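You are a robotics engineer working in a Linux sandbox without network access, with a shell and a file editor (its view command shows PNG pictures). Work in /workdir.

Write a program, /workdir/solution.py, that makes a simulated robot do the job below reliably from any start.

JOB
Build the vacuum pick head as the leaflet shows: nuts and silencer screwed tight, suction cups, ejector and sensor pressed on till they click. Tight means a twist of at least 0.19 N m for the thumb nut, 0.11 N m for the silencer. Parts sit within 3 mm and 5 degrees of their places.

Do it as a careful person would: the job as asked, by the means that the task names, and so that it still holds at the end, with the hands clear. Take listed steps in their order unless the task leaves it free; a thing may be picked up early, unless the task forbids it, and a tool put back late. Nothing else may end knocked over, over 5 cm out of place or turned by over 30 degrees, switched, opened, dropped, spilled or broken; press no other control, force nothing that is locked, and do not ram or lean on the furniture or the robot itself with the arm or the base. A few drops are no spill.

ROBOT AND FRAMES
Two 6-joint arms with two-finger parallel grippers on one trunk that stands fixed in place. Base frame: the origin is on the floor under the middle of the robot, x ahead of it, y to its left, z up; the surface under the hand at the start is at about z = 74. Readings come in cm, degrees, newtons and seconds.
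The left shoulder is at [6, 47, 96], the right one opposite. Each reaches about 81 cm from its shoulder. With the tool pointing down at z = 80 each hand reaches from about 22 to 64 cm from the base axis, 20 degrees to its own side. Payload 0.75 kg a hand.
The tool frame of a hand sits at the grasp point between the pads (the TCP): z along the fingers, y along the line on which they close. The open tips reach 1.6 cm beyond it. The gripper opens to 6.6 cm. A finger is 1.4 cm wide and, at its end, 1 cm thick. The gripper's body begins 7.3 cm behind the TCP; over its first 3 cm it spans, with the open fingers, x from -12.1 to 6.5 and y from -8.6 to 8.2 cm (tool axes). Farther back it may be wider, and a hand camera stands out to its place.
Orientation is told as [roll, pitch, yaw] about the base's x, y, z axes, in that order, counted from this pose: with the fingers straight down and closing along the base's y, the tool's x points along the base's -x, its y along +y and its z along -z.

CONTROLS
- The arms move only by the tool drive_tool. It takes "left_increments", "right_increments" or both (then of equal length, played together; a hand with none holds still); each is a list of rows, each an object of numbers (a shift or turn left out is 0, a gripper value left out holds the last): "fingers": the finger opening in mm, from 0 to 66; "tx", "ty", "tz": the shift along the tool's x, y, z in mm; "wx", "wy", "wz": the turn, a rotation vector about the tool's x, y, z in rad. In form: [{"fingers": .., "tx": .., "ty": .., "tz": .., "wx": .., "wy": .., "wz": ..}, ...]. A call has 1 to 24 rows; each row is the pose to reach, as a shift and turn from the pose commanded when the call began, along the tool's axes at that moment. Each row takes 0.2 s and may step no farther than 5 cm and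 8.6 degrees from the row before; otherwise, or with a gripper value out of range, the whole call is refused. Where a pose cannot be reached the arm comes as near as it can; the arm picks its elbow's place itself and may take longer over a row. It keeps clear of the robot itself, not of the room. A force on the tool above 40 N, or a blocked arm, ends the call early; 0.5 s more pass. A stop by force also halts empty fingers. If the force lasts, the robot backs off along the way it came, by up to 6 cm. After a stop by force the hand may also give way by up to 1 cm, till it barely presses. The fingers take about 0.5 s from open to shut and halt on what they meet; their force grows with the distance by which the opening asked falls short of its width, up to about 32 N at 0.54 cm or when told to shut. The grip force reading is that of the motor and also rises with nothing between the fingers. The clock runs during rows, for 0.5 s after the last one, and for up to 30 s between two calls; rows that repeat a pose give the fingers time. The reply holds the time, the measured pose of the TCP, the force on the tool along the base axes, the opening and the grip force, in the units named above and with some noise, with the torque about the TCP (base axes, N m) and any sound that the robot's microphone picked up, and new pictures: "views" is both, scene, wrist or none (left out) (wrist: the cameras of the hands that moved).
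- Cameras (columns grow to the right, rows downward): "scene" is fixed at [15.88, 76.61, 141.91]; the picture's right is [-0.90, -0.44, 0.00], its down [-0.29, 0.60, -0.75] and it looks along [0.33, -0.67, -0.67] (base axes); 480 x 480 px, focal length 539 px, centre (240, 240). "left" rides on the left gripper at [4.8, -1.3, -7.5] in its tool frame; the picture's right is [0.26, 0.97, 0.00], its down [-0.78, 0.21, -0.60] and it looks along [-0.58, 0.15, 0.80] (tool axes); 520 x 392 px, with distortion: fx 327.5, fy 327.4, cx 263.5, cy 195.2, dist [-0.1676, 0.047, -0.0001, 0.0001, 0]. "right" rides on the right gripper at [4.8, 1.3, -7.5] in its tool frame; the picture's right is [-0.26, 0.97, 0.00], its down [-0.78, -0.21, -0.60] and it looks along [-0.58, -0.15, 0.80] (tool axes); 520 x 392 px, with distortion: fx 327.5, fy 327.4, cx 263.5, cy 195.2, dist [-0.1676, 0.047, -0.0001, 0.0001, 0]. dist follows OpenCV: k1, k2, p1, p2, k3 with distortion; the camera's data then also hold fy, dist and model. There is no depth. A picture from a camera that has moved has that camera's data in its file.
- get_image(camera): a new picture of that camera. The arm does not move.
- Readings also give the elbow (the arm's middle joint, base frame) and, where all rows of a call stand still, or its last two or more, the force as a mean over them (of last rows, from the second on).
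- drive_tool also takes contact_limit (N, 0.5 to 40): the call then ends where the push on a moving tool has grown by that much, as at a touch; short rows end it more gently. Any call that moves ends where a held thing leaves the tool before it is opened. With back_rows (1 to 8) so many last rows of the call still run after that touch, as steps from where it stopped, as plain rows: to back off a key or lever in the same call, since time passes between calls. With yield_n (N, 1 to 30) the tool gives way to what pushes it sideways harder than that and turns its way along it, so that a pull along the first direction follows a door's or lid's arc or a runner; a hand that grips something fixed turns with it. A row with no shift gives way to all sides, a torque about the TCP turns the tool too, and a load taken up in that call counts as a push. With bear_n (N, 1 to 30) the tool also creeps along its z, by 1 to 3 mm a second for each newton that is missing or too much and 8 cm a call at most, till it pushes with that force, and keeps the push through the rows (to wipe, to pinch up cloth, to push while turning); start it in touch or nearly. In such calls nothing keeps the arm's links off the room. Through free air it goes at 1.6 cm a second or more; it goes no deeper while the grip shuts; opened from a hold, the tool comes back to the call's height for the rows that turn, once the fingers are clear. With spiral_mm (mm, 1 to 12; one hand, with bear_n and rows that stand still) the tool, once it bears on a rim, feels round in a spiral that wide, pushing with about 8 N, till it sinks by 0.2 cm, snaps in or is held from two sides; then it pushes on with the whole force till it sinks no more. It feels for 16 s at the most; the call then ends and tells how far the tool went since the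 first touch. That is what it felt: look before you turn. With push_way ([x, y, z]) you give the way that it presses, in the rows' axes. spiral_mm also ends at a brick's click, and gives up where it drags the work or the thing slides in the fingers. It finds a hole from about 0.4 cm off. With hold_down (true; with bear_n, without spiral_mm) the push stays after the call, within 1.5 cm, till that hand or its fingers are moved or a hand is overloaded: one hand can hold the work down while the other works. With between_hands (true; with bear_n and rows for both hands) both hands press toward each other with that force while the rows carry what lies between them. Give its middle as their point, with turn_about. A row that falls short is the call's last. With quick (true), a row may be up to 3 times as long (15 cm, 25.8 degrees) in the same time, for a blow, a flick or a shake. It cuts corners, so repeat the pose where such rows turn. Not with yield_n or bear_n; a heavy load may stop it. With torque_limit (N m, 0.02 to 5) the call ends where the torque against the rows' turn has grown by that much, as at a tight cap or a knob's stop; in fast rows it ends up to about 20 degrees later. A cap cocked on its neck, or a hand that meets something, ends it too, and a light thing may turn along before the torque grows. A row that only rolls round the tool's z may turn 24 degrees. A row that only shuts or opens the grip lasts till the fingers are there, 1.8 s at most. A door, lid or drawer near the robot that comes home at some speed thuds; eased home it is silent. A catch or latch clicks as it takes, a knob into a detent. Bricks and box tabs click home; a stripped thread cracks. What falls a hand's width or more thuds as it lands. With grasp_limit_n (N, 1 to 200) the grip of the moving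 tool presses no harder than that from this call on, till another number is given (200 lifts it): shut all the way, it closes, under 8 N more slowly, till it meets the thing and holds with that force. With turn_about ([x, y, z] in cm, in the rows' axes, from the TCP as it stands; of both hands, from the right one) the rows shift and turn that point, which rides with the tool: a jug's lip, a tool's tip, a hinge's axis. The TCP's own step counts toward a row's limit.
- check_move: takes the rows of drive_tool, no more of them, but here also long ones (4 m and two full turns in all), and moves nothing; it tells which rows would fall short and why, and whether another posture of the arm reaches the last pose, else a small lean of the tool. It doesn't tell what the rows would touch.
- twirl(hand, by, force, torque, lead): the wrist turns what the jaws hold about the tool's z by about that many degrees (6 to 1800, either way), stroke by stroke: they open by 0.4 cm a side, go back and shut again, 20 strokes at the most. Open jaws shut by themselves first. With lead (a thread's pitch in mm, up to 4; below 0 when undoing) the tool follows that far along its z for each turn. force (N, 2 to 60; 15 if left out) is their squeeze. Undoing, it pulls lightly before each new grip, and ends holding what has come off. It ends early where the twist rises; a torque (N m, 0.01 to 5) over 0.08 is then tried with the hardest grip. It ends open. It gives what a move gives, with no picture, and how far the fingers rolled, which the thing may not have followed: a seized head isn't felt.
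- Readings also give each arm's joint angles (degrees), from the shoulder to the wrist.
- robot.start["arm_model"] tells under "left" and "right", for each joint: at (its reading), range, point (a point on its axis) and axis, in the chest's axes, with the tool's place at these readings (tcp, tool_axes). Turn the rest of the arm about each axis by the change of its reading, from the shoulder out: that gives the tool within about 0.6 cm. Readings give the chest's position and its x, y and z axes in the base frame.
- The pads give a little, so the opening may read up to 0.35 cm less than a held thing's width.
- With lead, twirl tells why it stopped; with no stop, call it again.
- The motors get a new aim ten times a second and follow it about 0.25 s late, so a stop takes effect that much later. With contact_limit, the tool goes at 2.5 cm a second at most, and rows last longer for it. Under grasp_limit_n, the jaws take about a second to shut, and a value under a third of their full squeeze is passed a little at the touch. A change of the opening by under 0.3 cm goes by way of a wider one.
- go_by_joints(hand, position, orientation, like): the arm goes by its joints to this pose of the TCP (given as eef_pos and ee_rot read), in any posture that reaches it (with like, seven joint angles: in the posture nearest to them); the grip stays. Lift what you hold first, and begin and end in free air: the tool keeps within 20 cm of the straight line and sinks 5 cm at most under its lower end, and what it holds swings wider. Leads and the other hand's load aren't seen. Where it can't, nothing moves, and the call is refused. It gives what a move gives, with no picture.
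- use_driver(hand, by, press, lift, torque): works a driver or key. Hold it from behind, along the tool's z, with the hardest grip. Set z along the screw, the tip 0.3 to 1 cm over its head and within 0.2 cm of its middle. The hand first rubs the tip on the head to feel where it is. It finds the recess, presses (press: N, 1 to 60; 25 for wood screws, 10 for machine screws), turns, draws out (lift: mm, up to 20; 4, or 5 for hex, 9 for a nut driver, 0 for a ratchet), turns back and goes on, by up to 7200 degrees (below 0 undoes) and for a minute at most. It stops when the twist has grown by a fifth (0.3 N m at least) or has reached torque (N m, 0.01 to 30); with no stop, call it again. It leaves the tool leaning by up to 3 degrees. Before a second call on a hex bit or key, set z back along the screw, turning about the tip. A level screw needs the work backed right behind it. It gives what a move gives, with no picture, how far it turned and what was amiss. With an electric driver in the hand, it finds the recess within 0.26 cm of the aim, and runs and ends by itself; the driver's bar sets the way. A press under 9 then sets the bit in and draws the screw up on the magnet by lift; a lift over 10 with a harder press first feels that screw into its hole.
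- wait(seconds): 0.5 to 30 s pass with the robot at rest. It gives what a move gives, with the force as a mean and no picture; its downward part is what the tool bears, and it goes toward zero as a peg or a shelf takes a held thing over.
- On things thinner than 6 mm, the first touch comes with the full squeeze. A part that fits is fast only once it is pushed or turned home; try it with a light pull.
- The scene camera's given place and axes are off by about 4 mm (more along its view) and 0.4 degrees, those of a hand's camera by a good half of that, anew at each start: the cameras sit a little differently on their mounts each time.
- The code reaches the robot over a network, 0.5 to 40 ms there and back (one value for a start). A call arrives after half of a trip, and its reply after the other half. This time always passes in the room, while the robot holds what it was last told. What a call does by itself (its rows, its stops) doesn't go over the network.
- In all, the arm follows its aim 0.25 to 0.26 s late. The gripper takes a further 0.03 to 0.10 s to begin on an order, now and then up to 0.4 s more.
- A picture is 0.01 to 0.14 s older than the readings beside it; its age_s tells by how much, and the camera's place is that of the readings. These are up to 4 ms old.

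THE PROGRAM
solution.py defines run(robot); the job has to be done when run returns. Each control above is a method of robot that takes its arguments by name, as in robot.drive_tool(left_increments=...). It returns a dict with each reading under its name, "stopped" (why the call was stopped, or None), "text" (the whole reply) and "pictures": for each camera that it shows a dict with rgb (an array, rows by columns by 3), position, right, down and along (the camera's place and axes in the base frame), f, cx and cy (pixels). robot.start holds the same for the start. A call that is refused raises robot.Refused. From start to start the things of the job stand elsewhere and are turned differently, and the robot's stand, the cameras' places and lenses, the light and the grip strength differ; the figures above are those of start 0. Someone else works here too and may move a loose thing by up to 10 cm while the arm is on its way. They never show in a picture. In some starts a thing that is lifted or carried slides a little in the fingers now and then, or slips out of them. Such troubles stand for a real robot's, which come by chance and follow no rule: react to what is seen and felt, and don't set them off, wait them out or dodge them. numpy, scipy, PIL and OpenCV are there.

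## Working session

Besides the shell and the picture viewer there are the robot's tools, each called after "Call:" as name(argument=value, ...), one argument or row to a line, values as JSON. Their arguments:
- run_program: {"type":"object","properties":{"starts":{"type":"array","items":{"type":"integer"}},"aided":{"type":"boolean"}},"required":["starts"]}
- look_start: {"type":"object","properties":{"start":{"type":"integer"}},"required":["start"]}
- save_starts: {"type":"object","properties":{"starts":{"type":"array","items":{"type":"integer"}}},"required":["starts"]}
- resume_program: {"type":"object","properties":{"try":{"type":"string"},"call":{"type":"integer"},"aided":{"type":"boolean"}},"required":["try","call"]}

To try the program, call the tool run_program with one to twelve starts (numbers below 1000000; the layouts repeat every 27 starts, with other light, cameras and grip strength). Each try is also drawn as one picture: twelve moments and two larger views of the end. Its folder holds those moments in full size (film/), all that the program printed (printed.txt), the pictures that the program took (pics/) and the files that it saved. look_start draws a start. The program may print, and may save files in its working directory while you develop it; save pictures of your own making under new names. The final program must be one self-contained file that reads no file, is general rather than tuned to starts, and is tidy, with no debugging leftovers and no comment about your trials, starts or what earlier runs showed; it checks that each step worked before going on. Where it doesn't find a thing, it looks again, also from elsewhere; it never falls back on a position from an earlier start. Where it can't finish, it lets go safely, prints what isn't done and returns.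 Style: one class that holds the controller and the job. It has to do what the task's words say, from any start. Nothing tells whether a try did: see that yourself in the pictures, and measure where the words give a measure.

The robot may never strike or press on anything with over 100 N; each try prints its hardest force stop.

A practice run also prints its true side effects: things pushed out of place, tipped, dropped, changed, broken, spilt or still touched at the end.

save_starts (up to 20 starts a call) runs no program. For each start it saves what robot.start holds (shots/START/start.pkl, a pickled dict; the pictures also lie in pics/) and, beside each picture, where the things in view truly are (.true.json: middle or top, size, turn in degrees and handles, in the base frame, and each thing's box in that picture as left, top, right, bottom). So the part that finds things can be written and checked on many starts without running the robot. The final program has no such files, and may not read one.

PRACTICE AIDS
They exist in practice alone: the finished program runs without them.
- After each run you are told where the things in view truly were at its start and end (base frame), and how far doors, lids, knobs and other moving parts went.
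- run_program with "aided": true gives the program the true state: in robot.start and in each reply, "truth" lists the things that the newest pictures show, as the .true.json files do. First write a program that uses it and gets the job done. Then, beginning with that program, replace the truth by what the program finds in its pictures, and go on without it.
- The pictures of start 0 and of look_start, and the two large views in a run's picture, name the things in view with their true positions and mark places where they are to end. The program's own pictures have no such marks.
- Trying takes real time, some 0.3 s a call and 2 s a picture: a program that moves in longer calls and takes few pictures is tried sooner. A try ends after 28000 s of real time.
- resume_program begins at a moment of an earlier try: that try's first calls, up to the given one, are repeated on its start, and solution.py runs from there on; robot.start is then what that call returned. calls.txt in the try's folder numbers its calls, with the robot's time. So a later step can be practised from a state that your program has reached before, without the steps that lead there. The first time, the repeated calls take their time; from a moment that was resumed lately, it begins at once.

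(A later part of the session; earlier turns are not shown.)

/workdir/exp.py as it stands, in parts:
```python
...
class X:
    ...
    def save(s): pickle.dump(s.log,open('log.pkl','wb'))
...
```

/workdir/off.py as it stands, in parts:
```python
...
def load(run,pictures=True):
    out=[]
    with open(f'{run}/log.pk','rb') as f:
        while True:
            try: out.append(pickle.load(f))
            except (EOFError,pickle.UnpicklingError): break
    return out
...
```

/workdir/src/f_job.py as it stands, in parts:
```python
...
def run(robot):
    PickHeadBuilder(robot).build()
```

Call:
run_program(
  starts=[249,250],
  aided=true,
)

```text
start 249: the program ran to its end; ended at 1120 s after 757 calls; force stops 0; side effects: none; picture: runs/043_start249/film.png
truly, at the start (base frame, cm): pick head body middle [40.3, -6.0, 76.4], turned -110.0 degrees; brass stem middle [40.1, 17.5, 76.6], turned -78.0 degrees; brass stem middle [32.4, 25.3, 76.6], turned 115.0 degrees; brass stem middle [30.8, 18.1, 76.6], turned 72.0 degrees; brass stem middle [54.3, 3.4, 76.6], turned 110.0 degrees; retaining strip middle [58.5, -32.1, 75.5], turned -100.0 degrees; thumb nut middle [42.8, -39.4, 75.3], turned 162.0 degrees; thumb nut middle [74.9, -30.9, 74.7], turned -158.0 degrees; silencer middle [69.7, -23.9, 76.2], turned -22.0 degrees; ejector cartridge middle [52.0, -28.0, 75.6], turned -16.0 degrees; vacuum sensor middle [36.7, -45.2, 75.6], turned -6.0 degrees; suction cup middle [60.9, 41.9, 74.9], turned -46.0 degrees; suction cup middle [58.0, 18.2, 74.9], turned -47.0 degrees; suction cup middle [56.6, -6.5, 74.9], turned -82.0 degrees; suction cup middle [57.9, 8.9, 74.9], turned -23.0 degrees; fitting stand middle [45.5, -32.0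, 75.0], turned -90.0 degrees
truly, at the end (base frame, cm): pick head body middle [39.7, -5.9, 76.4], turned -111.0 degrees; brass stem middle [39.7, 2.1, 78.0], turned -85.0 degrees; brass stem middle [36.1, -7.2, 78.0], turned 137.0 degrees; brass stem middle [37.9, -2.6, 78.0], turned 53.0 degrees; brass stem middle [34.3, -11.9, 78.0], turned 111.0 degrees; retaining strip middle [37.0, -4.9, 77.3], turned -111.0 degrees; thumb nut middle [41.5, 6.7, 78.4], turned -156.0 degrees; thumb nut middle [32.6, -16.4, 78.4], turned -146.0 degrees; silencer middle [42.8, -7.1, 78.0], turned -20.0 degrees; ejector cartridge middle [44.7, -1.9, 76.7], turned 142.0 degrees; vacuum sensor middle [40.8, -12.2, 77.2], turned 69.0 degrees; suction cup middle [39.7, 2.1, 81.0], turned -98.0 degrees; suction cup middle [37.9, -2.6, 81.0], turned -84.0 degrees; suction cup middle [36.1, -7.2, 81.0], turned -73.0 degrees; suction cup middle [34.3, -11.9, 81.0], turned -59.0 degrees; fitting stand middle [45.5, -32.0, 75.0], turned -90.0 degrees
The pick head is built.

start 250: the program ran to its end; ended at 1079 s after 704 calls; force stops 0; side effects: none; picture: runs/043_start250/film.png
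truly, at the start (base frame, cm): pick head body middle [38.6, -14.0, 76.4], turned -136.0 degrees; brass stem middle [56.0, 21.2, 76.6], turned -173.0 degrees; brass stem middle [56.3, -3.8, 76.6], turned -154.0 degrees; brass stem middle [57.9, 33.8, 76.6], turned -14.0 degrees; brass stem middle [41.0, 34.9, 76.6], turned -21.0 degrees; retaining strip middle [54.6, -53.3, 75.6], turned 77.0 degrees; thumb nut middle [39.9, -30.9, 74.7], turned -89.0 degrees; thumb nut middle [37.8, -53.1, 74.7], turned 69.0 degrees; silencer middle [58.3, -25.8, 76.2], turned 94.0 degrees; ejector cartridge middle [57.9, -8.6, 75.6], turned 27.0 degrees; vacuum sensor middle [61.7, -32.6, 75.6], turned -121.0 degrees; suction cup middle [62.4, 8.9, 74.9], turned -106.0 degrees; suction cup middle [57.5, 10.2, 74.9], turned 8.0 degrees; suction cup middle [60.9, -1.3, 74.9], turned 146.0 degrees; suction cup middle [61.0, 4.0, 74.9], turned 138.0 degrees; stem stand middle [45.5, 17.0, 74.9], turned -90.0 degrees
truly, at the end (base frame, cm): pick head body middle [35.9, -16.4, 76.4], turned -135.0 degrees; brass stem middle [39.1, -9.1, 78.0], turned 144.0 degrees; brass stem middle [32.1, -16.2, 78.0], turned 87.0 degrees; brass stem middle [28.6, -19.7, 78.0], turned -145.0 degrees; brass stem middle [35.6, -12.6, 78.0], turned -122.0 degrees; retaining strip middle [33.8, -14.4, 77.3], turned 45.0 degrees; thumb nut middle [42.6, -5.6, 78.4], turned -144.0 degrees; thumb nut middle [25.1, -23.2, 78.4], turned -25.0 degrees; silencer middle [38.2, -18.7, 78.0], turned -79.0 degrees; ejector cartridge middle [42.1, -14.8, 76.6], turned -78.0 degrees; vacuum sensor middle [34.3, -22.6, 77.2], turned -135.0 degrees; suction cup middle [35.6, -12.6, 81.0], turned -104.0 degrees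; suction cup middle [39.1, -9.1, 81.0], turned -22.0 degrees; suction cup middle [28.6, -19.7, 81.0], turned -124.0 degrees; suction cup middle [32.1, -16.2, 81.0], turned 94.0 degrees; fitting stand middle [40.5, -42.0, 75.0], turned -90.0 degrees
The pick head is built.
```

```bash
cd /workdir && cp old/solution_042_final.py solution.py && cat runs/042_start250/pics/010_*.json | head -c 600; echo; python3 - <<'E'
import json,glob,os,numpy as np
for s in (249,250):
    fs=sorted(glob.glob(f'runs/042_start{s}/pics/*.json'))
    calls=[l.split() for l in open(f'runs/042_start{s}/calls.txt')]
    imgs=[(int(c[0]),float(c[1])) for c in calls if c[3]=='get_image']
    out=[]
    fs=[f for f in fs if not os.path.basename(f).startswith('000')]
    print(s,len(fs),len(imgs))
    for f,(n,t) in zip(fs,imgs):
        d=json.load(open(f)); p=np.array(d['position'])
        out.append((os.path.basename(f)[:-5],n,t,p))
    # print runs of high camera positions
    hi=[i for i,o in enumerate(out) if o[3][2]>103]
    print([(out[i][0],out[i][1]) for i in hi])
E
grep -n "def survey" -A32 src/*.py | cut -c1-140
```

```text
249 222 222
[('001_scene', 1), ('005_left', 4), ('008_left', 6), ('010_left', 8), ('012_left', 10), ('015_left', 12), ('017_left', 14), ('021_right', 17), ('023_right', 19), ('025_right', 21), ('028_right', 23), ('030_right', 25), ('032_right', 27), ('053_right', 42), ('071_left', 55), ('089_left', 69), ('092_left', 71), ('094_left', 73), ('096_left', 75), ('098_left', 77), ('100_left', 79), ('104_right', 82), ('106_right', 84), ('108_right', 86), ('110_right', 88), ('113_right', 90), ('115_right', 92), ('265_right', 230), ('267_right', 232), ('842_left', 787), ('844_left', 789), ('846_left', 791), ('848_left', 793), ('850_left', 795), ('852_left', 797), ('855_right',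 800), ('857_right', 802), ('859_right', 804), ('861_right', 806), ('863_right', 808), ('865_right', 810), ('926_right', 870)]
250 198 198
[('001_scene', 1), ('035_left', 25), ('060_left', 43), ('062_left', 45), ('064_left', 47), ('066_left', 49), ('069_left', 51), ('071_left', 53), ('074_right', 56), ('077_right', 58), ('079_right', 60), ('081_right', 62), ('083_right', 64), ('086_right', 66), ('100_right', 78), ('274_left', 238), ('276_left', 240), ('278_left', 242), ('280_left', 244), ('282_left', 246), ('285_left', 248), ('288_right', 251), ('290_right', 253), ('292_right', 255), ('294_right', 257), ('296_right', 259), ('298_right', 261), ('353_right', 313), ('895_right', 838)]
src/e_plan.py:65:    def survey(self):
src/e_plan.py-66-        """Finds everything on the table anew."""
src/e_plan.py-67-        shots = self.overview(self.surveys)
src/e_plan.py-68-        self.surveys += 1
src/e_plan.py-69-        self.table = find_table(shots)
src/e_plan.py-70-        self.find_body(shots)
src/e_plan.py-71-        self.fixtures, self.loose = [find_leaflet(shots)], []
src/e_plan.py-72-        if self.wanted(STRIP):
src/e_plan.py-73-            self.loose = [find_strip(shots, self.table, self.things())]
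src/e_plan.py-74-        for kind in STANDS:
src/e_plan.py-75-            self.fixtures.append(find_stand(shots, kind, self.table, self.things()))
src/e_plan.py-76-        self.fixtures = [thing for thing in self.fixtures if thing.merit > 0.3]
src/e_plan.py-77-        self.loose += self.new_parts(shots, self.table, without(SEATS, *self.filled))
src/e_plan.py-78-        note("survey", report(self))  #D
src/e_plan.py-79-
src/e_plan.py-80-    def new_parts(self, shots, area, expected):
src/e_plan.py-81-        """The small loose parts that the shots show within an area.
src/e_plan.py-82-
src/e_plan.py-83-        Expected grey parts that do not show by colour or bore are looked for by their edges, on
src/e_plan.py-84-        the body's plate too.
src/e_plan.py-85-        """
src/e_plan.py-86-        small = [part for part in self.loose if part.kind is not STRIP]
src/e_plan.py-87-        known = without(self.things(*small), PEDESTAL)
src/e_plan.py-88-        known += [Thing(seat.kind, self.body @ seat.pose) for seat in self.begun]
src/e_plan.py-89-        trays = [thing for thing in known if thing.kind in TRAYS]
src/e_plan.py-90-        parts = find_parts(shots, partial(telltale_spots, without(known, *trays), area),
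src/e_plan.py-91-                           self.supports())
src/e_plan.py-92-        parts = [part for i, part in enumerate(parts) if part.merit > (
src/e_plan.py-93-            0.3 if count_of(part.kind, parts[:i]) < self.wanted(part.kind) else 0.55)]
src/e_plan.py-94-        trays += [thing for thing in known if thing.kind is BODY]
src/e_plan.py-95-        for kind in (NUT, SILENCER):
src/e_plan.py-96-            sure = [part for part in parts if part.merit > 0.6 or part.kind is not kind]
src/e_plan.py-97-            lacking = count_of(kind, expected) - count_of(kind, sure)cat: 'runs/042_start250/pics/010_*.json': No such file or directory
```

```bash
cd /workdir && python3 - <<'E'
import json,glob,os,numpy as np
from PIL import Image, ImageDraw
rows=[]
for s,n0 in ((249,787),(250,238)):
    fs=[f for f in sorted(glob.glob(f'runs/042_start{s}/pics/*.json')) if not os.path.basename(f).startswith('000')]
    calls=[l.split() for l in open(f'runs/042_start{s}/calls.txt')]
    imgs=[(int(c[0]),float(c[1])) for c in calls if c[3]=='get_image']
    i=[k for k,(n,t) in enumerate(imgs) if n==n0][0]
    ims=[]
    for k in range(i-5,i):
        d=json.load(open(fs[k])); print(s,os.path.basename(fs[k]),imgs[k],np.round(d['position'],1),np.round(d['along'],2))
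        im=Image.open(fs[k][:-4]+'png').convert('RGB').resize((312,235)); ImageDraw.Draw(im).text((4,4),str(imgs[k]),fill=(255,0,0)); ims.append(np.array(im))
    rows.append(np.hstack(ims))
    a=imgs[i-3][0]
    print(' '.join(f"{c[0]}:{c[1]}{c[3][0]}" for c in calls[a-1:n0]))
Image.fromarray(np.vstack(rows)).save('/tmp/oor.png')
E
```

```text
249 807_left.json (753, 1108.2) [50.7 11.7 81.7] [ 0.8  -0.29 -0.52]
249 810_left.json (756, 1112.7) [30.  -5.9 91.6] [ 0.51 -0.68 -0.53]
249 825_left.json (771, 1129.3) [29.9 -6.  91.7] [ 0.5  -0.68 -0.53]
249 828_left.json (773, 1131.2) [30.  -6.  95.7] [ 0.51 -0.68 -0.52]
249 830_left.json (775, 1134.9) [29.3 23.6 87.1] [ 0.55 -0.37 -0.75]
771:1129.3g 772:1131.2d 773:1131.2g 774:1134.9d 775:1134.9g 776:1136.0d 777:1136.9d 778:1137.9d 779:1139.0d 780:1139.7d 781:1140.8d 782:1142.3d 783:1143.1d 784:1144.0d 785:1145.5d 786:1148.1d 787:1148.1g
250 232_left.json (198, 355.6) [56.6 25.6 80.4] [ 0.11  0.95 -0.3 ]
250 236_left.json (202, 363.3) [ 24.3 -11.7  85.9] [ 0.59 -0.75 -0.3 ]
250 257_left.json (222, 387.2) [ 23.9 -12.   86.7] [ 0.6  -0.75 -0.28]
250 259_left.json (224, 388.9) [ 23.9 -11.9  90.6] [ 0.59 -0.75 -0.29]
250 261_left.json (226, 393.1) [27.7 14.9 85.4] [ 0.67  0.55 -0.5 ]
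222:387.2g 223:388.9d 224:388.9g 225:393.0d 226:393.1g 227:394.2d 228:395.1d 229:396.1d 230:397.2d 231:397.9d 232:399.4d 233:400.9d 234:401.9d 235:402.8d 236:404.3d 237:407.1d 238:407.1g
```

View /tmp/oor.png

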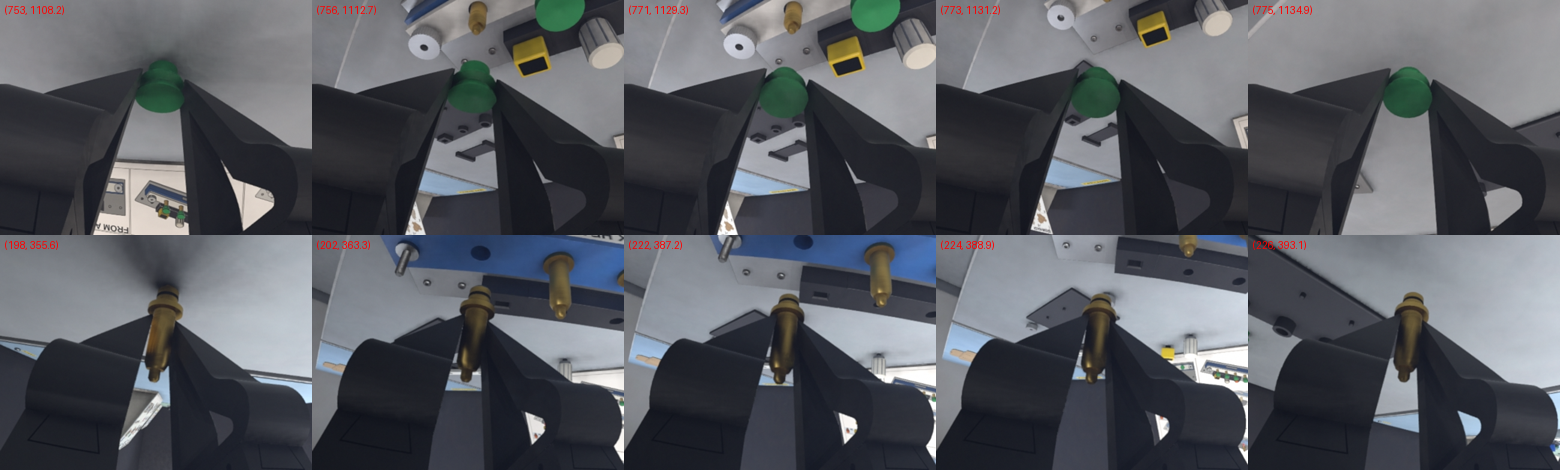

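```bash
cd /workdir && md5sum solution.py
```

```text
d747009ea95fa18d47eb75b81d2e5f46  solution.py
```

Call:
run_program(
  starts=[255,256,257,258,259,260,261,262,263,264,265,266],
  aided=false,
)

```text
start 255: the program ran to its end; ended at 1190 s after 781 calls; force stops 0; side effects: none; picture: runs/044_start255/film.png
truly, at the start (base frame, cm): pick head body middle [43.6, -10.0, 76.4], turned 176.0 degrees; brass stem middle [33.4, 18.8, 76.6], turned 36.0 degrees; brass stem middle [56.8, 6.7, 76.6], turned -11.0 degrees; brass stem middle [42.8, 2.5, 76.6], turned 161.0 degrees; brass stem middle [51.2, 37.2, 76.6], turned 94.0 degrees; retaining strip middle [62.8, -41.9, 75.0], turned -97.0 degrees; thumb nut middle [35.1, -34.8, 74.7], turned 31.0 degrees; thumb nut middle [32.0, -29.3, 74.7], turned -47.0 degrees; silencer middle [46.1, -43.9, 76.8], turned 55.0 degrees; ejector cartridge middle [60.1, -22.9, 75.6], turned 150.0 degrees; vacuum sensor middle [39.8, -24.3, 75.6], turned 169.0 degrees; suction cup middle [34.7, 27.2, 74.9], turned 176.0 degrees; suction cup middle [64.5, 33.0, 74.9], turned -50.0 degrees; suction cup middle [67.7, 25.8, 74.9], turned 144.0 degrees; suction cup middle [60.9, 12.1, 74.9], turned -160.0 degrees; fitting stand middle [46.9, -37.6, 75.0], turned -84.0 degrees
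truly, at the end (base frame, cm): pick head body middle [42.5, -11.5, 76.4], turned 137.0 degrees; brass stem middle [42.6, -7.7, 78.0], turned -32.0 degrees; brass stem middle [46.2, -11.1, 78.0], turned -77.0 degrees; brass stem middle [49.9, -14.6, 78.0], turned 125.0 degrees; brass stem middle [39.0, -4.3, 78.0], turned 58.0 degrees; retaining strip middle [44.3, -9.4, 77.3], turned 137.0 degrees; thumb nut middle [53.5, -17.9, 78.4], turned -5.0 degrees; thumb nut middle [35.5, -0.9, 78.4], turned -36.0 degrees; silencer middle [40.3, -13.9, 78.0], turned 58.0 degrees; ejector cartridge middle [44.3, -17.6, 76.7], turned 48.0 degrees; vacuum sensor middle [36.3, -10.1, 77.2], turned 137.0 degrees; suction cup middle [49.9, -14.6, 81.0], turned 117.0 degrees; suction cup middle [46.2, -11.1, 81.0], turned -154.0 degrees; suction cup middle [39.0, -4.3, 81.0], turned 101.0 degrees; suction cup middle [42.6, -7.7, 81.0], turned 171.0 degrees; fitting stand middle [46.9, -37.6, 75.0], turned -84.0 degrees
The pick head is built.

start 256: the program ran to its end; ended at 1064 s after 722 calls; force stops 0; side effects: none; picture: runs/044_start256/film.png
truly, at the start (base frame, cm): pick head body middle [48.7, -7.8, 76.4], turned -91.0 degrees; brass stem middle [40.9, 17.9, 76.6], turned -57.0 degrees; brass stem middle [61.5, 14.9, 76.6], turned -103.0 degrees; brass stem middle [35.0, -13.5, 76.6], turned 49.0 degrees; brass stem middle [41.0, 26.0, 76.6], turned -52.0 degrees; retaining strip middle [61.9, -41.9, 75.4], turned 71.0 degrees; thumb nut middle [58.3, -18.5, 74.7], turned -34.0 degrees; thumb nut middle [34.3, -39.4, 74.7], turned -34.0 degrees; silencer middle [61.1, -10.3, 76.2], turned -95.0 degrees; ejector cartridge middle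 [35.6, -34.5, 75.6], turned 89.0 degrees; vacuum sensor middle [45.9, -50.6, 75.6], turned 81.0 degrees; suction cup middle [62.1, 21.6, 74.9], turned 83.0 degrees; suction cup middle [35.5, 27.6, 74.9], turned 36.0 degrees; suction cup middle [62.7, 4.9, 74.9], turned 118.0 degrees; suction cup middle [38.3, 36.4, 74.9], turned -82.0 degrees; fitting stand middle [45.5, -37.0, 75.0], turned -90.0 degrees
truly, at the end (base frame, cm): pick head body middle [44.2, -8.5, 76.4], turned -94.0 degrees; brass stem middle [41.5, -5.8, 78.0], turned -122.0 degrees; brass stem middle [41.2, -10.8, 78.0], turned -158.0 degrees; brass stem middle [41.9, -0.8, 78.0], turned 66.0 degrees; brass stem middle [40.8, -15.8, 78.0], turned 168.0 degrees; retaining strip middle [41.3, -8.3, 77.3], turned 86.0 degrees; thumb nut middle [40.5, -20.7, 78.4], turned -52.0 degrees; thumb nut middle [42.2, 4.1, 78.4], turned -47.0 degrees; silencer middle [47.4, -8.7, 78.0], turned -52.0 degrees; ejector cartridge middle [47.8, -3.2, 76.6], turned -126.0 degrees; vacuum sensor middle [47.0, -14.2, 77.2], turned 86.0 degrees; suction cup middle [41.5, -5.8, 81.0], turned 52.0 degrees; suction cup middle [41.2, -10.8, 81.0], turned 165.0 degrees; suction cup middle [40.8, -15.8, 81.0], turned 83.0 degrees; suction cup middle [41.9, -0.8, 81.0], turned -162.0 degrees; stem stand middle [50.5, 22.0, 74.9], turned -90.0 degrees
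The pick head is built.

start 257: the program ran to its end; ended at 1168 s after 775 calls; force stops 0; side effects: none; picture: runs/044_start257/film.png
truly, at the start (base frame, cm): pick head body middle [41.4, 7.9, 76.4], turned -90.0 degrees; brass stem middle [49.8, 34.8, 77.3], turned 116.0 degrees; brass stem middle [27.6, 29.3, 76.6], turned -104.0 degrees; brass stem middle [31.3, 22.2, 76.6], turned 107.0 degrees; brass stem middle [44.4, 37.7, 77.2], turned 168.0 degrees; retaining strip middle [73.8, -24.4, 74.4], turned 79.0 degrees; thumb nut middle [51.6, 3.6, 74.7], turned -19.0 degrees; thumb nut middle [34.7, -18.8, 75.3], turned 0.0 degrees; silencer middle [30.7, 13.8, 76.2], turned -33.0 degrees; ejector cartridge middle [34.8, -40.9, 75.6], turned 145.0 degrees; suction cup middle [56.5, 17.0, 74.9], turned 50.0 degrees; suction cup middle [56.2, 25.4, 74.9], turned 107.0 degrees; suction cup middle [35.7, 26.3, 74.9], turned -52.0 degrees; suction cup middle [46.6, 48.9, 75.1], turned 178.0 degrees; stem stand middle [46.7, 37.1, 74.9], turned -85.0 degrees; fitting stand middle [40.4, -23.9, 75.0], turned -73.0 degrees
truly, at the end (base frame, cm): pick head body middle [40.8, 7.7, 76.4], turned -90.0 degrees; brass stem middle [38.0, 5.2, 78.0], turned 67.0 degrees; brass stem middle [38.0, 10.2, 78.0], turned -104.0 degrees; brass stem middle [38.0, 15.3, 78.0], turned 104.0 degrees; brass stem middle [37.9, 0.2, 78.0], turned 123.0 degrees; retaining strip middle [38.0, 7.8, 77.3], turned 89.0 degrees; thumb nut middle [37.9, -4.7, 78.4], turned -48.0 degrees; thumb nut middle [38.0, 20.1, 78.4], turned 4.0 degrees; silencer middle [44.0, 7.7, 78.0], turned -15.0 degrees; ejector cartridge middle [44.1, 13.2, 76.7],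 turned -156.0 degrees; vacuum sensor middle [44.0, 2.2, 77.2], turned 90.0 degrees; suction cup middle [38.0, 5.2, 81.0], turned 19.0 degrees; suction cup middle [38.0, 10.2, 81.0], turned 91.0 degrees; suction cup middle [38.0, 15.3, 81.0], turned -68.0 degrees; suction cup middle [37.9, 0.2, 81.0], turned -19.0 degrees; fitting stand middle [40.4, -23.9, 75.0], turned -73.0 degrees
The pick head is built.

start 258: the program ran to its end; ended at 1149 s after 775 calls; force stops 0; side effects: none; picture: runs/044_start258/film.png
truly, at the start (base frame, cm): pick head body middle [46.2, 19.2, 76.4], turned -2.0 degrees; brass stem middle [41.8, 43.7, 77.2], turned 9.0 degrees; brass stem middle [61.4, 7.9, 76.6], turned 95.0 degrees; brass stem middle [35.2, 30.3, 76.6], turned 92.0 degrees; brass stem middle [48.0, 39.5, 77.2], turned 160.0 degrees; retaining strip middle [53.6, -11.3, 75.2], turned -96.0 degrees; thumb nut middle [32.4, -34.7, 74.7], turned -31.0 degrees; thumb nut middle [42.8, -35.5, 74.7], turned -149.0 degrees; silencer middle [27.3, -18.1, 76.2], turned 43.0 degrees; ejector cartridge middle [38.5, -10.6, 75.6], turned 120.0 degrees; vacuum sensor middle [44.9, 7.6, 75.6], turned -107.0 degrees; suction cup middle [27.4, 48.0, 74.9], turned -166.0 degrees; suction cup middle [29.0, 35.1, 74.9], turned 88.0 degrees; suction cup middle [54.3, 44.4, 75.1], turned -69.0 degrees; suction cup middle [31.4, 9.1, 74.9], turned 179.0 degrees; fitting stand middle [40.5, -22.0, 75.0], turned -90.0 degrees
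truly, at the end (base frame, cm): pick head body middle [42.2, 22.0, 76.4], turned -4.0 degrees; brass stem middle [34.5, 19.6, 78.0], turned -40.0 degrees; brass stem middle [49.5, 18.7, 78.0], turned 47.0 degrees; brass stem middle [39.5, 19.3, 78.0], turned 76.0 degrees; brass stem middle [44.5, 19.0, 78.0], turned 140.0 degrees; retaining strip middle [42.0, 19.1, 77.3], turned -4.0 degrees; thumb nut middle [29.6, 19.9, 78.4], turned 117.0 degrees; thumb nut middle [54.4, 18.3, 78.4], turned -90.0 degrees; silencer middle [42.4, 25.2, 78.0], turned -1.0 degrees; ejector cartridge middle [36.9, 25.6, 76.6], turned -49.0 degrees; vacuum sensor middle [47.9, 24.9, 77.2], turned -3.0 degrees; suction cup middle [44.5, 19.0, 81.0], turned 160.0 degrees; suction cup middle [39.5, 19.3, 81.0], turned 180.0 degrees; suction cup middle [49.5, 18.7, 81.0], turned 113.0 degrees; suction cup middle [34.5, 19.6, 81.0], turned -171.0 degrees; stem stand middle [48.2, 39.5, 74.9], turned -71.0 degrees
The pick head is built.

start 259: the program ran to its end; ended at 1065 s after 689 calls; force stops 0; side effects: none; picture: runs/044_start259/film.png
truly, at the start (base frame, cm): pick head body middle [41.6, -3.0, 76.4], turned -90.0 degrees; brass stem middle [25.6, 28.8, 76.6], turned 117.0 degrees; brass stem middle [60.8, 2.9, 76.6], turned -157.0 degrees; brass stem middle [41.6, 31.0, 77.2], turned -57.0 degrees; brass stem middle [62.8, -12.2, 76.6], turned -81.0 degrees; retaining strip middle [55.1, -37.6, 75.6], turned -96.0 degrees; thumb nut middle [35.5, -22.9, 74.7], turned -150.0 degrees; thumb nut middle [38.0, -42.7, 75.3], turned -108.0 degrees; silencer middle [59.9, -1.3, 76.2], turned -3.0 degrees; ejector cartridge middle [58.2, -11.6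, 75.6], turned -32.0 degrees; vacuum sensor middle [60.0, -17.9, 75.6], turned -9.0 degrees; suction cup middle [54.3, 9.2, 74.9], turned 151.0 degrees; suction cup middle [30.8, 5.4, 74.9], turned 14.0 degrees; suction cup middle [41.2, 43.6, 74.9], turned 176.0 degrees; suction cup middle [27.7, 12.3, 74.9], turned -130.0 degrees; stem stand middle [45.3, 27.3, 74.9], turned -89.0 degrees
truly, at the end (base frame, cm): pick head body middle [40.7, -3.1, 76.4], turned -90.0 degrees; brass stem middle [37.8, -0.6, 78.0], turned -164.0 degrees; brass stem middle [37.8, -10.6, 78.0], turned -128.0 degrees; brass stem middle [37.9, 4.3, 78.0], turned -89.0 degrees; brass stem middle [37.8, -5.6, 78.0], turned -21.0 degrees; retaining strip middle [37.9, -3.2, 77.3], turned -90.0 degrees; thumb nut middle [37.9, 9.3, 78.4], turned -149.0 degrees; thumb nut middle [37.7, -15.5, 78.4], turned -86.0 degrees; silencer middle [43.9, -3.2, 78.0], turned -74.0 degrees; ejector cartridge middle [43.9, 2.3, 76.7], turned 24.0 degrees; vacuum sensor middle [43.9, -8.7, 77.2], turned 90.0 degrees; suction cup middle [37.8, -10.6, 81.0], turned 134.0 degrees; suction cup middle [37.8, -0.6, 81.0], turned 14.0 degrees; suction cup middle [37.9, 4.3, 81.0], turned 130.0 degrees; suction cup middle [37.8, -5.6, 81.0], turned -86.0 degrees; fitting stand middle [40.5, -34.3, 75.0], turned -87.0 degrees
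The pick head is built.

start 260: the program ran to its end; ended at 1061 s after 697 calls; force stops 0; side effects: none; picture: runs/044_start260/film.png
truly, at the start (base frame, cm): pick head body middle [39.7, -3.7, 76.4], turned -90.0 degrees; brass stem middle [48.0, 45.0, 76.6], turned 159.0 degrees; brass stem middle [28.7, 30.8, 76.6], turned 163.0 degrees; brass stem middle [52.4, 6.7, 76.6], turned 103.0 degrees; brass stem middle [40.0, 22.8, 77.2], turned 111.0 degrees; retaining strip middle [58.3, -42.2, 74.4], turned 47.0 degrees; thumb nut middle [29.3, -12.9, 74.7], turned -36.0 degrees; thumb nut middle [47.5, -23.2, 74.7], turned -29.0 degrees; silencer middle [53.7, -1.7, 76.2], turned 163.0 degrees; ejector cartridge middle [26.3, -40.3, 76.2], turned -148.0 degrees; vacuum sensor middle [37.2, -31.2, 75.4], turned -126.0 degrees; suction cup middle [56.4, 12.4, 74.9], turned -126.0 degrees; suction cup middle [58.8, 3.2, 74.9], turned -23.0 degrees; suction cup middle [29.4, 4.6, 74.9], turned -67.0 degrees; suction cup middle [51.8, -15.1, 74.9], turned -13.0 degrees; fitting stand middle [29.6, -33.6, 75.0], turned -85.0 degrees
truly, at the end (base frame, cm): pick head body middle [39.3, -3.5, 76.4], turned -90.0 degrees; brass stem middle [36.4, 4.0, 78.0], turned 99.0 degrees; brass stem middle [36.4, -1.0, 78.0], turned -152.0 degrees; brass stem middle [36.5, -6.0, 78.0], turned 88.0 degrees; brass stem middle [36.5, -11.0, 78.0], turned 142.0 degrees; retaining strip middle [36.5, -3.4, 77.3], turned 90.0 degrees; thumb nut middle [36.5, 8.9, 78.4], turned 174.0 degrees; thumb nut middle [36.4, -15.9, 78.4], turned -34.0 degrees; silencer middle [42.6, -3.5, 78.0], turned 138.0 degrees; ejector cartridge middle [42.6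, 1.9, 76.7], turned 89.0 degrees; vacuum sensor middle [42.6, -9.0, 77.2], turned 89.0 degrees; suction cup middle [36.5, -6.0, 81.0], turned -157.0 degrees; suction cup middle [36.5, -11.0, 81.0], turned -39.0 degrees; suction cup middle [36.4, 4.0, 81.0], turned -68.0 degrees; suction cup middle [36.4, -1.0, 81.0], turned 16.0 degrees; strip rest middle [48.5, -34.5, 74.6], turned -90.0 degrees
The pick head is built.

start 261: the program ran to its end; ended at 1282 s after 868 calls; force stops 0; side effects: none; picture: runs/044_start261/film.png
truly, at the start (base frame, cm): pick head body middle [45.8, -2.5, 76.4], turned -3.0 degrees; brass stem middle [26.2, -1.0, 76.6], turned 88.0 degrees; brass stem middle [41.4, 37.6, 76.6], turned 16.0 degrees; brass stem middle [34.3, 38.1, 76.6], turned -25.0 degrees; brass stem middle [63.4, 25.6, 76.6], turned 25.0 degrees; retaining strip middle [62.7, -41.3, 75.6], turned -90.0 degrees; thumb nut middle [44.3, -12.2, 74.7], turned 180.0 degrees; thumb nut middle [38.5, -35.5, 75.3], turned -94.0 degrees; silencer middle [50.4, -18.6, 76.2], turned -10.0 degrees; ejector cartridge middle [39.7, -14.8, 75.6], turned 43.0 degrees; vacuum sensor middle [52.3, -30.9, 75.6], turned -47.0 degrees; suction cup middle [57.6, 10.6, 74.9], turned -2.0 degrees; suction cup middle [56.4, 16.2, 74.9], turned 3.0 degrees; fitting stand middle [39.4, -32.0, 75.0], turned -128.0 degrees; stem stand middle [45.5, 22.0, 74.9], turned -90.0 degrees; strip rest middle [63.2, -37.1, 74.6], turned -94.0 degrees
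truly, at the end (base frame, cm): pick head body middle [39.3, -5.9, 76.4], turned -28.0 degrees; brass stem middle [31.4, -4.9, 78.0], turned 105.0 degrees; brass stem middle [40.2, -9.6, 78.0], turned 48.0 degrees; brass stem middle [44.6, -11.9, 78.0], turned 51.0 degrees; brass stem middle [35.8, -7.2, 78.0], turned -17.0 degrees; retaining strip middle [38.1, -8.4, 77.3], turned 152.0 degrees; thumb nut middle [48.9, -14.3, 78.4], turned 145.0 degrees; thumb nut middle [27.0, -2.6, 78.4], turned -131.0 degrees; silencer middle [40.8, -3.0, 78.0], turned -35.0 degrees; ejector cartridge middle [36.0, -0.4, 76.7], turned 60.0 degrees; vacuum sensor middle [45.7, -5.6, 77.2], turned -29.0 degrees; suction cup middle [40.2, -9.6, 81.0], turned -115.0 degrees; suction cup middle [44.6, -11.9, 81.0], turned -56.0 degrees; suction cup middle [31.4, -4.9, 81.0], turned -89.0 degrees; suction cup middle [35.8, -7.2, 81.0], turned -25.0 degrees; fitting stand middle [39.4, -32.1, 75.0], turned -129.0 degrees
Setback: the cup does not go home
The pick head is built.

start 262: the program ran to its end; ended at 1261 s after 831 calls; force stops 0; side effects: none; picture: runs/044_start262/film.png
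truly, at the start (base frame, cm): pick head body middle [44.7, -13.9, 76.4], turned -87.0 degrees; brass stem middle [59.8, 28.9, 76.6], turned -17.0 degrees; brass stem middle [38.3, 11.0, 76.6], turned 87.0 degrees; brass stem middle [41.7, 25.0, 76.6], turned 113.0 degrees; brass stem middle [35.3, 16.4, 76.6], turned -5.0 degrees; retaining strip middle [61.1, -27.9, 75.0], turned -117.0 degrees; thumb nut middle [52.0, -50.1, 74.8], turned 178.0 degrees; thumb nut middle [34.6, -50.6, 74.7], turned -134.0 degrees; silencer middle [54.3, -3.8, 76.2], turned -110.0 degrees; ejector cartridge middle [33.4, -23.5, 75.6], turned 7.0 degrees; vacuum sensor middle [51.2, -57.0, 75.6], turned -13.0 degrees; suction cup middle [66.0, 7.1, 74.9], turned -27.0 degrees; suction cup middle [32.9, 0.0, 74.9], turned 40.0 degrees; suction cup middle [32.9, 23.8, 74.9], turned -163.0 degrees; suction cup middle [57.2, 8.0, 74.9], turned 74.0 degrees; fitting stand middle [45.5, -42.0, 75.0], turned -90.0 degrees
truly, at the end (base frame, cm): pick head body middle [44.3, -13.2, 76.4], turned -86.0 degrees; brass stem middle [41.3, -10.9, 78.0], turned -101.0 degrees; brass stem middle [40.9, -6.0, 78.0], turned 22.0 degrees; brass stem middle [42.1, -20.9, 78.0], turned 60.0 degrees; brass stem middle [41.7, -15.9, 78.0], turned 74.0 degrees; retaining strip middle [41.5, -13.4, 77.3], turned -85.0 degrees; thumb nut middle [42.4, -25.8, 78.4], turned -27.0 degrees; thumb nut middle [40.5, -1.1, 78.4], turned -78.0 degrees; silencer middle [47.6, -12.9, 78.0], turned -101.0 degrees; ejector cartridge middle [47.2, -7.4, 76.6], turned 12.0 degrees; vacuum sensor middle [48.0, -18.4, 77.2], turned 94.0 degrees; suction cup middle [42.1, -20.9, 81.0], turned -127.0 degrees; suction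 cup middle [40.9, -6.0, 81.0], turned 31.0 degrees; suction cup middle [41.3, -10.9, 81.0], turned 22.0 degrees; suction cup middle [41.7, -15.9, 81.0], turned 5.0 degrees; stem stand middle [50.5, 17.0, 74.9], turned -90.0 degrees
Setback: the fingers did not close on the part as they should
The pick head is built.

start 263: the program ran to its end; ended at 1156 s after 768 calls; force stops 0; side effects: none; picture: runs/044_start263/film.png
truly, at the start (base frame, cm): pick head body middle [47.4, -6.3, 76.4], turned 95.0 degrees; brass stem middle [37.3, 24.5, 76.6], turned -70.0 degrees; brass stem middle [58.9, 2.0, 76.6], turned -167.0 degrees; brass stem middle [63.1, 17.3, 76.6], turned 16.0 degrees; brass stem middle [60.4, 31.1, 74.8], turned -117.0 degrees; retaining strip middle [32.9, -19.4, 74.4], turned -84.0 degrees; thumb nut middle [42.7, -40.2, 75.3], turned -69.0 degrees; thumb nut middle [59.9, -22.8, 74.7], turned -161.0 degrees; silencer middle [42.0, -26.5, 76.8], turned -163.0 degrees; ejector cartridge middle [61.7, -5.0, 75.6], turned 81.0 degrees; vacuum sensor middle [49.8, -47.9, 75.6], turned 79.0 degrees; suction cup middle [36.1, 16.7, 74.9], turned 127.0 degrees; suction cup middle [57.5, 43.0, 74.9], turned 160.0 degrees; suction cup middle [52.8, 13.0, 74.9], turned 51.0 degrees; suction cup middle [39.2, 33.7, 74.9], turned 27.0 degrees; stem stand middle [52.2, 28.2, 74.9], turned -89.0 degrees
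truly, at the end (base frame, cm): pick head body middle [45.1, -4.8, 76.4], turned 96.0 degrees; brass stem middle [47.7, -2.0, 78.0], turned -19.0 degrees; brass stem middle [48.8, -12.0, 78.0], turned -70.0 degrees; brass stem middle [48.2, -7.0, 78.0], turned -9.0 degrees; brass stem middle [47.2, 2.9, 78.0], turned -125.0 degrees; retaining strip middle [47.9, -4.6, 77.3], turned -84.0 degrees; thumb nut middle [49.3, -16.8, 78.4], turned -55.0 degrees; thumb nut middle [46.7, 7.8, 78.4], turned -119.0 degrees; silencer middle [41.9, -5.2, 78.0], turned -164.0 degrees; ejector cartridge middle [42.5, -10.6, 76.6], turned 116.0 degrees; vacuum sensor middle [41.3, 0.3, 77.2], turned -85.0 degrees; suction cup middle [48.8, -12.0, 81.0], turned 179.0 degrees; suction cup middle [47.2, 2.9, 81.0], turned 106.0 degrees; suction cup middle [47.7, -2.0, 81.0], turned 27.0 degrees; suction cup middle [48.2, -7.0, 81.0], turned 167.0 degrees; fitting stand middle [45.5, -32.0, 75.0], turned -90.0 degrees
Setback: the sensor is not where it was
The pick head is built.

start 264: the program ran to its end; ended at 1140 s after 741 calls; force stops 0; side effects: none; picture: runs/044_start264/film.png
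truly, at the start (base frame, cm): pick head body middle [36.8, -11.3, 76.4], turned -97.0 degrees; brass stem middle [37.7, 22.2, 76.6], turned 21.0 degrees; brass stem middle [47.8, -3.5, 76.6], turned 81.0 degrees; brass stem middle [56.3, -5.1, 76.6], turned -160.0 degrees; brass stem middle [45.0, 6.6, 76.6], turned -58.0 degrees; retaining strip middle [62.0, -46.6, 75.0], turned -119.0 degrees; thumb nut middle [44.3, -29.9, 75.3], turned 26.0 degrees; silencer middle [53.7, -23.4, 76.2], turned 172.0 degrees; ejector cartridge middle [29.9, -42.2, 75.6], turned -95.0 degrees; vacuum sensor middle [43.7, -51.2, 75.6], turned -6.0 degrees; suction cup middle [61.6, 24.4, 74.9], turned -180.0 degrees; suction cup middle [61.5, 15.9, 74.9], turned 90.0 degrees; suction cup middle [54.7, 2.9, 74.9], turned 11.0 degrees; suction cup middle [46.6, 35.0, 75.1], turned 173.0 degrees; fitting stand middle [45.5, -37.0, 75.0], turned -90.0 degrees; strip rest middle [58.5, -39.5, 74.6], turned -90.0 degrees
truly, at the end (base frame, cm): pick head body middle [36.5, -11.4, 76.4], turned -98.0 degrees; brass stem middle [34.0, -8.6, 78.0], turned 26.0 degrees; brass stem middle [34.7, -3.6, 78.0], turned 83.0 degrees; brass stem middle [33.3, -13.5, 78.0], turned 161.0 degrees; brass stem middle [32.6, -18.5, 78.0], turned -127.0 degrees; retaining strip middle [33.6, -11.1, 77.3], turned -98.0 degrees; thumb nut middle [35.4, 1.3, 78.4], turned 26.0 degrees; thumb nut middle [31.9, -23.3, 78.4], turned -175.0 degrees; silencer middle [39.7, -11.9, 78.0], turned -161.0 degrees; ejector cartridge middle [40.4, -6.4, 76.7], turned -45.0 degrees; vacuum sensor middle [38.9, -17.3, 77.2], turned 82.0 degrees; suction cup middle [33.3, -13.5, 81.0], turned 82.0 degrees; suction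 cup middle [34.0, -8.6, 81.0], turned 52.0 degrees; suction cup middle [32.6, -18.5, 81.0], turned 163.0 degrees; suction cup middle [34.7, -3.6, 81.0], turned -72.0 degrees; stem stand middle [49.8, 23.0, 74.9], turned -97.0 degrees
Setback: the strip is not where it was
The pick head is built.

start 265: the program ran to its end; ended at 1353 s after 920 calls; force stops 0; side effects: none; picture: runs/044_start265/film.png
truly, at the start (base frame, cm): pick head body middle [39.3, 5.5, 76.4], turned 9.0 degrees; brass stem middle [56.0, 16.7, 76.6], turned 108.0 degrees; brass stem middle [57.7, 7.3, 76.6], turned -5.0 degrees; brass stem middle [34.6, 27.7, 76.6], turned 134.0 degrees; brass stem middle [46.1, -7.9, 76.6], turned 106.0 degrees; retaining strip middle [55.2, -45.3, 75.5], turned 75.0 degrees; thumb nut middle [27.2, -19.4, 74.7], turned -88.0 degrees; thumb nut middle [33.6, -13.8, 74.7], turned -171.0 degrees; silencer middle [29.8, -36.3, 76.2], turned -135.0 degrees; ejector cartridge middle [48.2, -12.9, 75.6], turned -164.0 degrees; vacuum sensor middle [58.1, -18.3, 75.6], turned 35.0 degrees; suction cup middle [26.6, 28.3, 74.9], turned 30.0 degrees; suction cup middle [35.1, 18.2, 74.9], turned -87.0 degrees; suction cup middle [38.5, -10.3, 74.9], turned -149.0 degrees; stem stand middle [45.5, 27.0, 74.9], turned -90.0 degrees; fitting stand middle [40.5, -32.0, 75.0], turned -90.0 degrees
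truly, at the end (base frame, cm): pick head body middle [38.1, 3.1, 76.4], turned -41.0 degrees; brass stem middle [41.9, -4.0, 78.0], turned 81.0 degrees; brass stem middle [38.1, -0.7, 78.0], turned -34.0 degrees; brass stem middle [34.4, 2.6, 78.0], turned 105.0 degrees; brass stem middle [30.6, 5.9, 78.0], turned 127.0 degrees; retaining strip middle [36.2, 0.9, 77.3], turned 139.0 degrees; thumb nut middle [26.9, 9.1, 78.4], turned 108.0 degrees; thumb nut middle [45.5, -7.2, 78.4], turned 157.0 degrees; silencer middle [40.3, 5.5, 78.0], turned -84.0 degrees; ejector cartridge middle [36.1, 9.1, 76.7], turned 94.0 degrees; vacuum sensor middle [44.4, 1.9, 77.2], turned 139.0 degrees; suction cup middle [41.9, -4.0, 81.0], turned 110.0 degrees; suction cup middle [38.1, -0.7, 81.0], turned -113.0 degrees; suction cup middle [30.6, 5.9, 81.0], turned -129.0 degrees; suction cup middle [34.4, 2.6, 81.0], turned -92.0 degrees; stem stand middle [45.5, 27.0, 74.9], turned -90.0 degrees
Setback: the fingers did not close on the part as they should
The pick head is built.

start 266: the program ran to its end; ended at 1412 s after 911 calls; force stops 0; side effects: none; picture: runs/044_start266/film.png
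truly, at the start (base frame, cm): pick head body middle [42.1, 1.7, 76.4], turned -137.0 degrees; brass stem middle [67.0, 34.7, 76.6], turned -138.0 degrees; brass stem middle [46.3, 30.8, 77.2], turned -174.0 degrees; brass stem middle [41.8, 26.6, 76.6], turned -21.0 degrees; brass stem middle [63.1, 8.7, 76.6], turned 55.0 degrees; retaining strip middle [65.5, -30.5, 75.2], turned 26.0 degrees; thumb nut middle [39.0, -17.3, 74.7], turned -80.0 degrees; thumb nut middle [65.2, -9.4, 74.7], turned -125.0 degrees; silencer middle [44.9, -15.8, 76.2], turned 2.0 degrees; ejector cartridge middle [65.0, -14.7, 75.6], turned -4.0 degrees; vacuum sensor middle [42.5, -28.7, 76.2], turned -166.0 degrees; suction cup middle [60.7, 18.7, 74.9], turned -142.0 degrees; suction cup middle [40.7, 19.9, 74.9], turned -52.0 degrees; suction cup middle [52.1, 38.9, 75.5], turned -149.0 degrees; suction cup middle [36.8, 41.6, 74.9], turned -56.0 degrees; stem stand middle [51.0, 29.9, 74.9], turned -89.0 degrees
truly, at the end (base frame, cm): pick head body middle [39.0, -4.4, 76.4], turned -120.0 degrees; brass stem middle [35.4, -5.2, 78.0], turned -167.0 degrees; brass stem middle [37.8, -0.8, 78.0], turned 157.0 degrees; brass stem middle [40.2, 3.5, 78.0], turned -35.0 degrees; brass stem middle [32.8, -9.5, 78.0], turned 41.0 degrees; retaining strip middle [36.5, -2.9, 77.3], turned 61.0 degrees; thumb nut middle [42.7, 7.8, 78.4], turned -67.0 degrees; thumb nut middle [30.4, -13.8, 78.4], turned 5.0 degrees; silencer middle [41.9, -6.0, 78.0], turned 76.0 degrees; ejector cartridge middle [44.6, -1.2, 76.7], turned 52.0 degrees; vacuum sensor middle [39.2, -10.8, 77.2], turned -119.0 degrees; suction cup middle [37.8, -0.8, 81.0], turned -170.0 degrees; suction cup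 middle [40.2, 3.5, 81.0], turned -65.0 degrees; suction cup middle [32.8, -9.5, 81.0], turned -162.0 degrees; suction cup middle [35.4, -5.2, 81.0], turned 171.0 degrees; fitting stand middle [43.8, -31.8, 75.0], turned -102.0 degrees
Setback: the silencer is not where it was
Setback: the arm was stopped on its way: stopped in row 3 (right hand): the arm was blocked (hand on something outside); the commanded pose is now the measured one
The pick head is built.
```

```bash
cd /workdir && cat > around.py <<'E'
import json,glob,os,sys,numpy as np
from PIL import Image, ImageDraw
def load(run):
    fs=[f for f in sorted(glob.glob(f'{run}/pics/*.json'),key=lambda f:int(os.path.basename(f).split('_')[0])) if not os.path.basename(f).startswith('000')]
    calls=[l.split() for l in open(f'{run}/calls.txt')]
    imgs=[(int(c[0]),float(c[1])) for c in calls if c[3]=='get_image']
    return fs,calls,imgs
def surveys(run):
    fs,calls,imgs=load(run)
    z=[json.load(open(f))['position'][2] for f in fs]
    out=[];i=0
    while i<len(z)-6:
        if all(v>103 for v in z[i:i+6]): out.append(i); i+=12
        else: i+=1
    return out
def strip(run,ks):
    fs,calls,imgs=load(run); ims=[]
    for k in ks:
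        d=json.load(open(fs[k])); print(run[-3:],k,os.path.basename(fs[k]),imgs[k],np.round(d['position'],1),np.round(d['along'],2))
        im=Image.open(fs[k][:-4]+'png').convert('RGB').resize((312,235)); ImageDraw.Draw(im).text((4,4),str(imgs[k]),fill=(255,0,0)); ims.append(np.array(im))
    return np.hstack(ims)
E
python3 - <<'E'
from around import *
for s in (266,262,265,261,259):
    r=f'runs/044_start{s}'; fs,calls,imgs=load(r); print(s,[(i,imgs[i]) for i in surveys(r)])
E
```

```text
266 [(0, (1, 0.1)), (28, (70, 153.8)), (139, (546, 878.5)), (179, (709, 1142.0))]
262 [(15, (46, 124.5)), (108, (497, 797.9))]
265 [(15, (40, 97.2)), (117, (585, 891.0))]
261 [(0, (1, 0.1)), (27, (71, 154.1)), (192, (805, 1192.9))]
259 [(14, (41, 105.9))]
```

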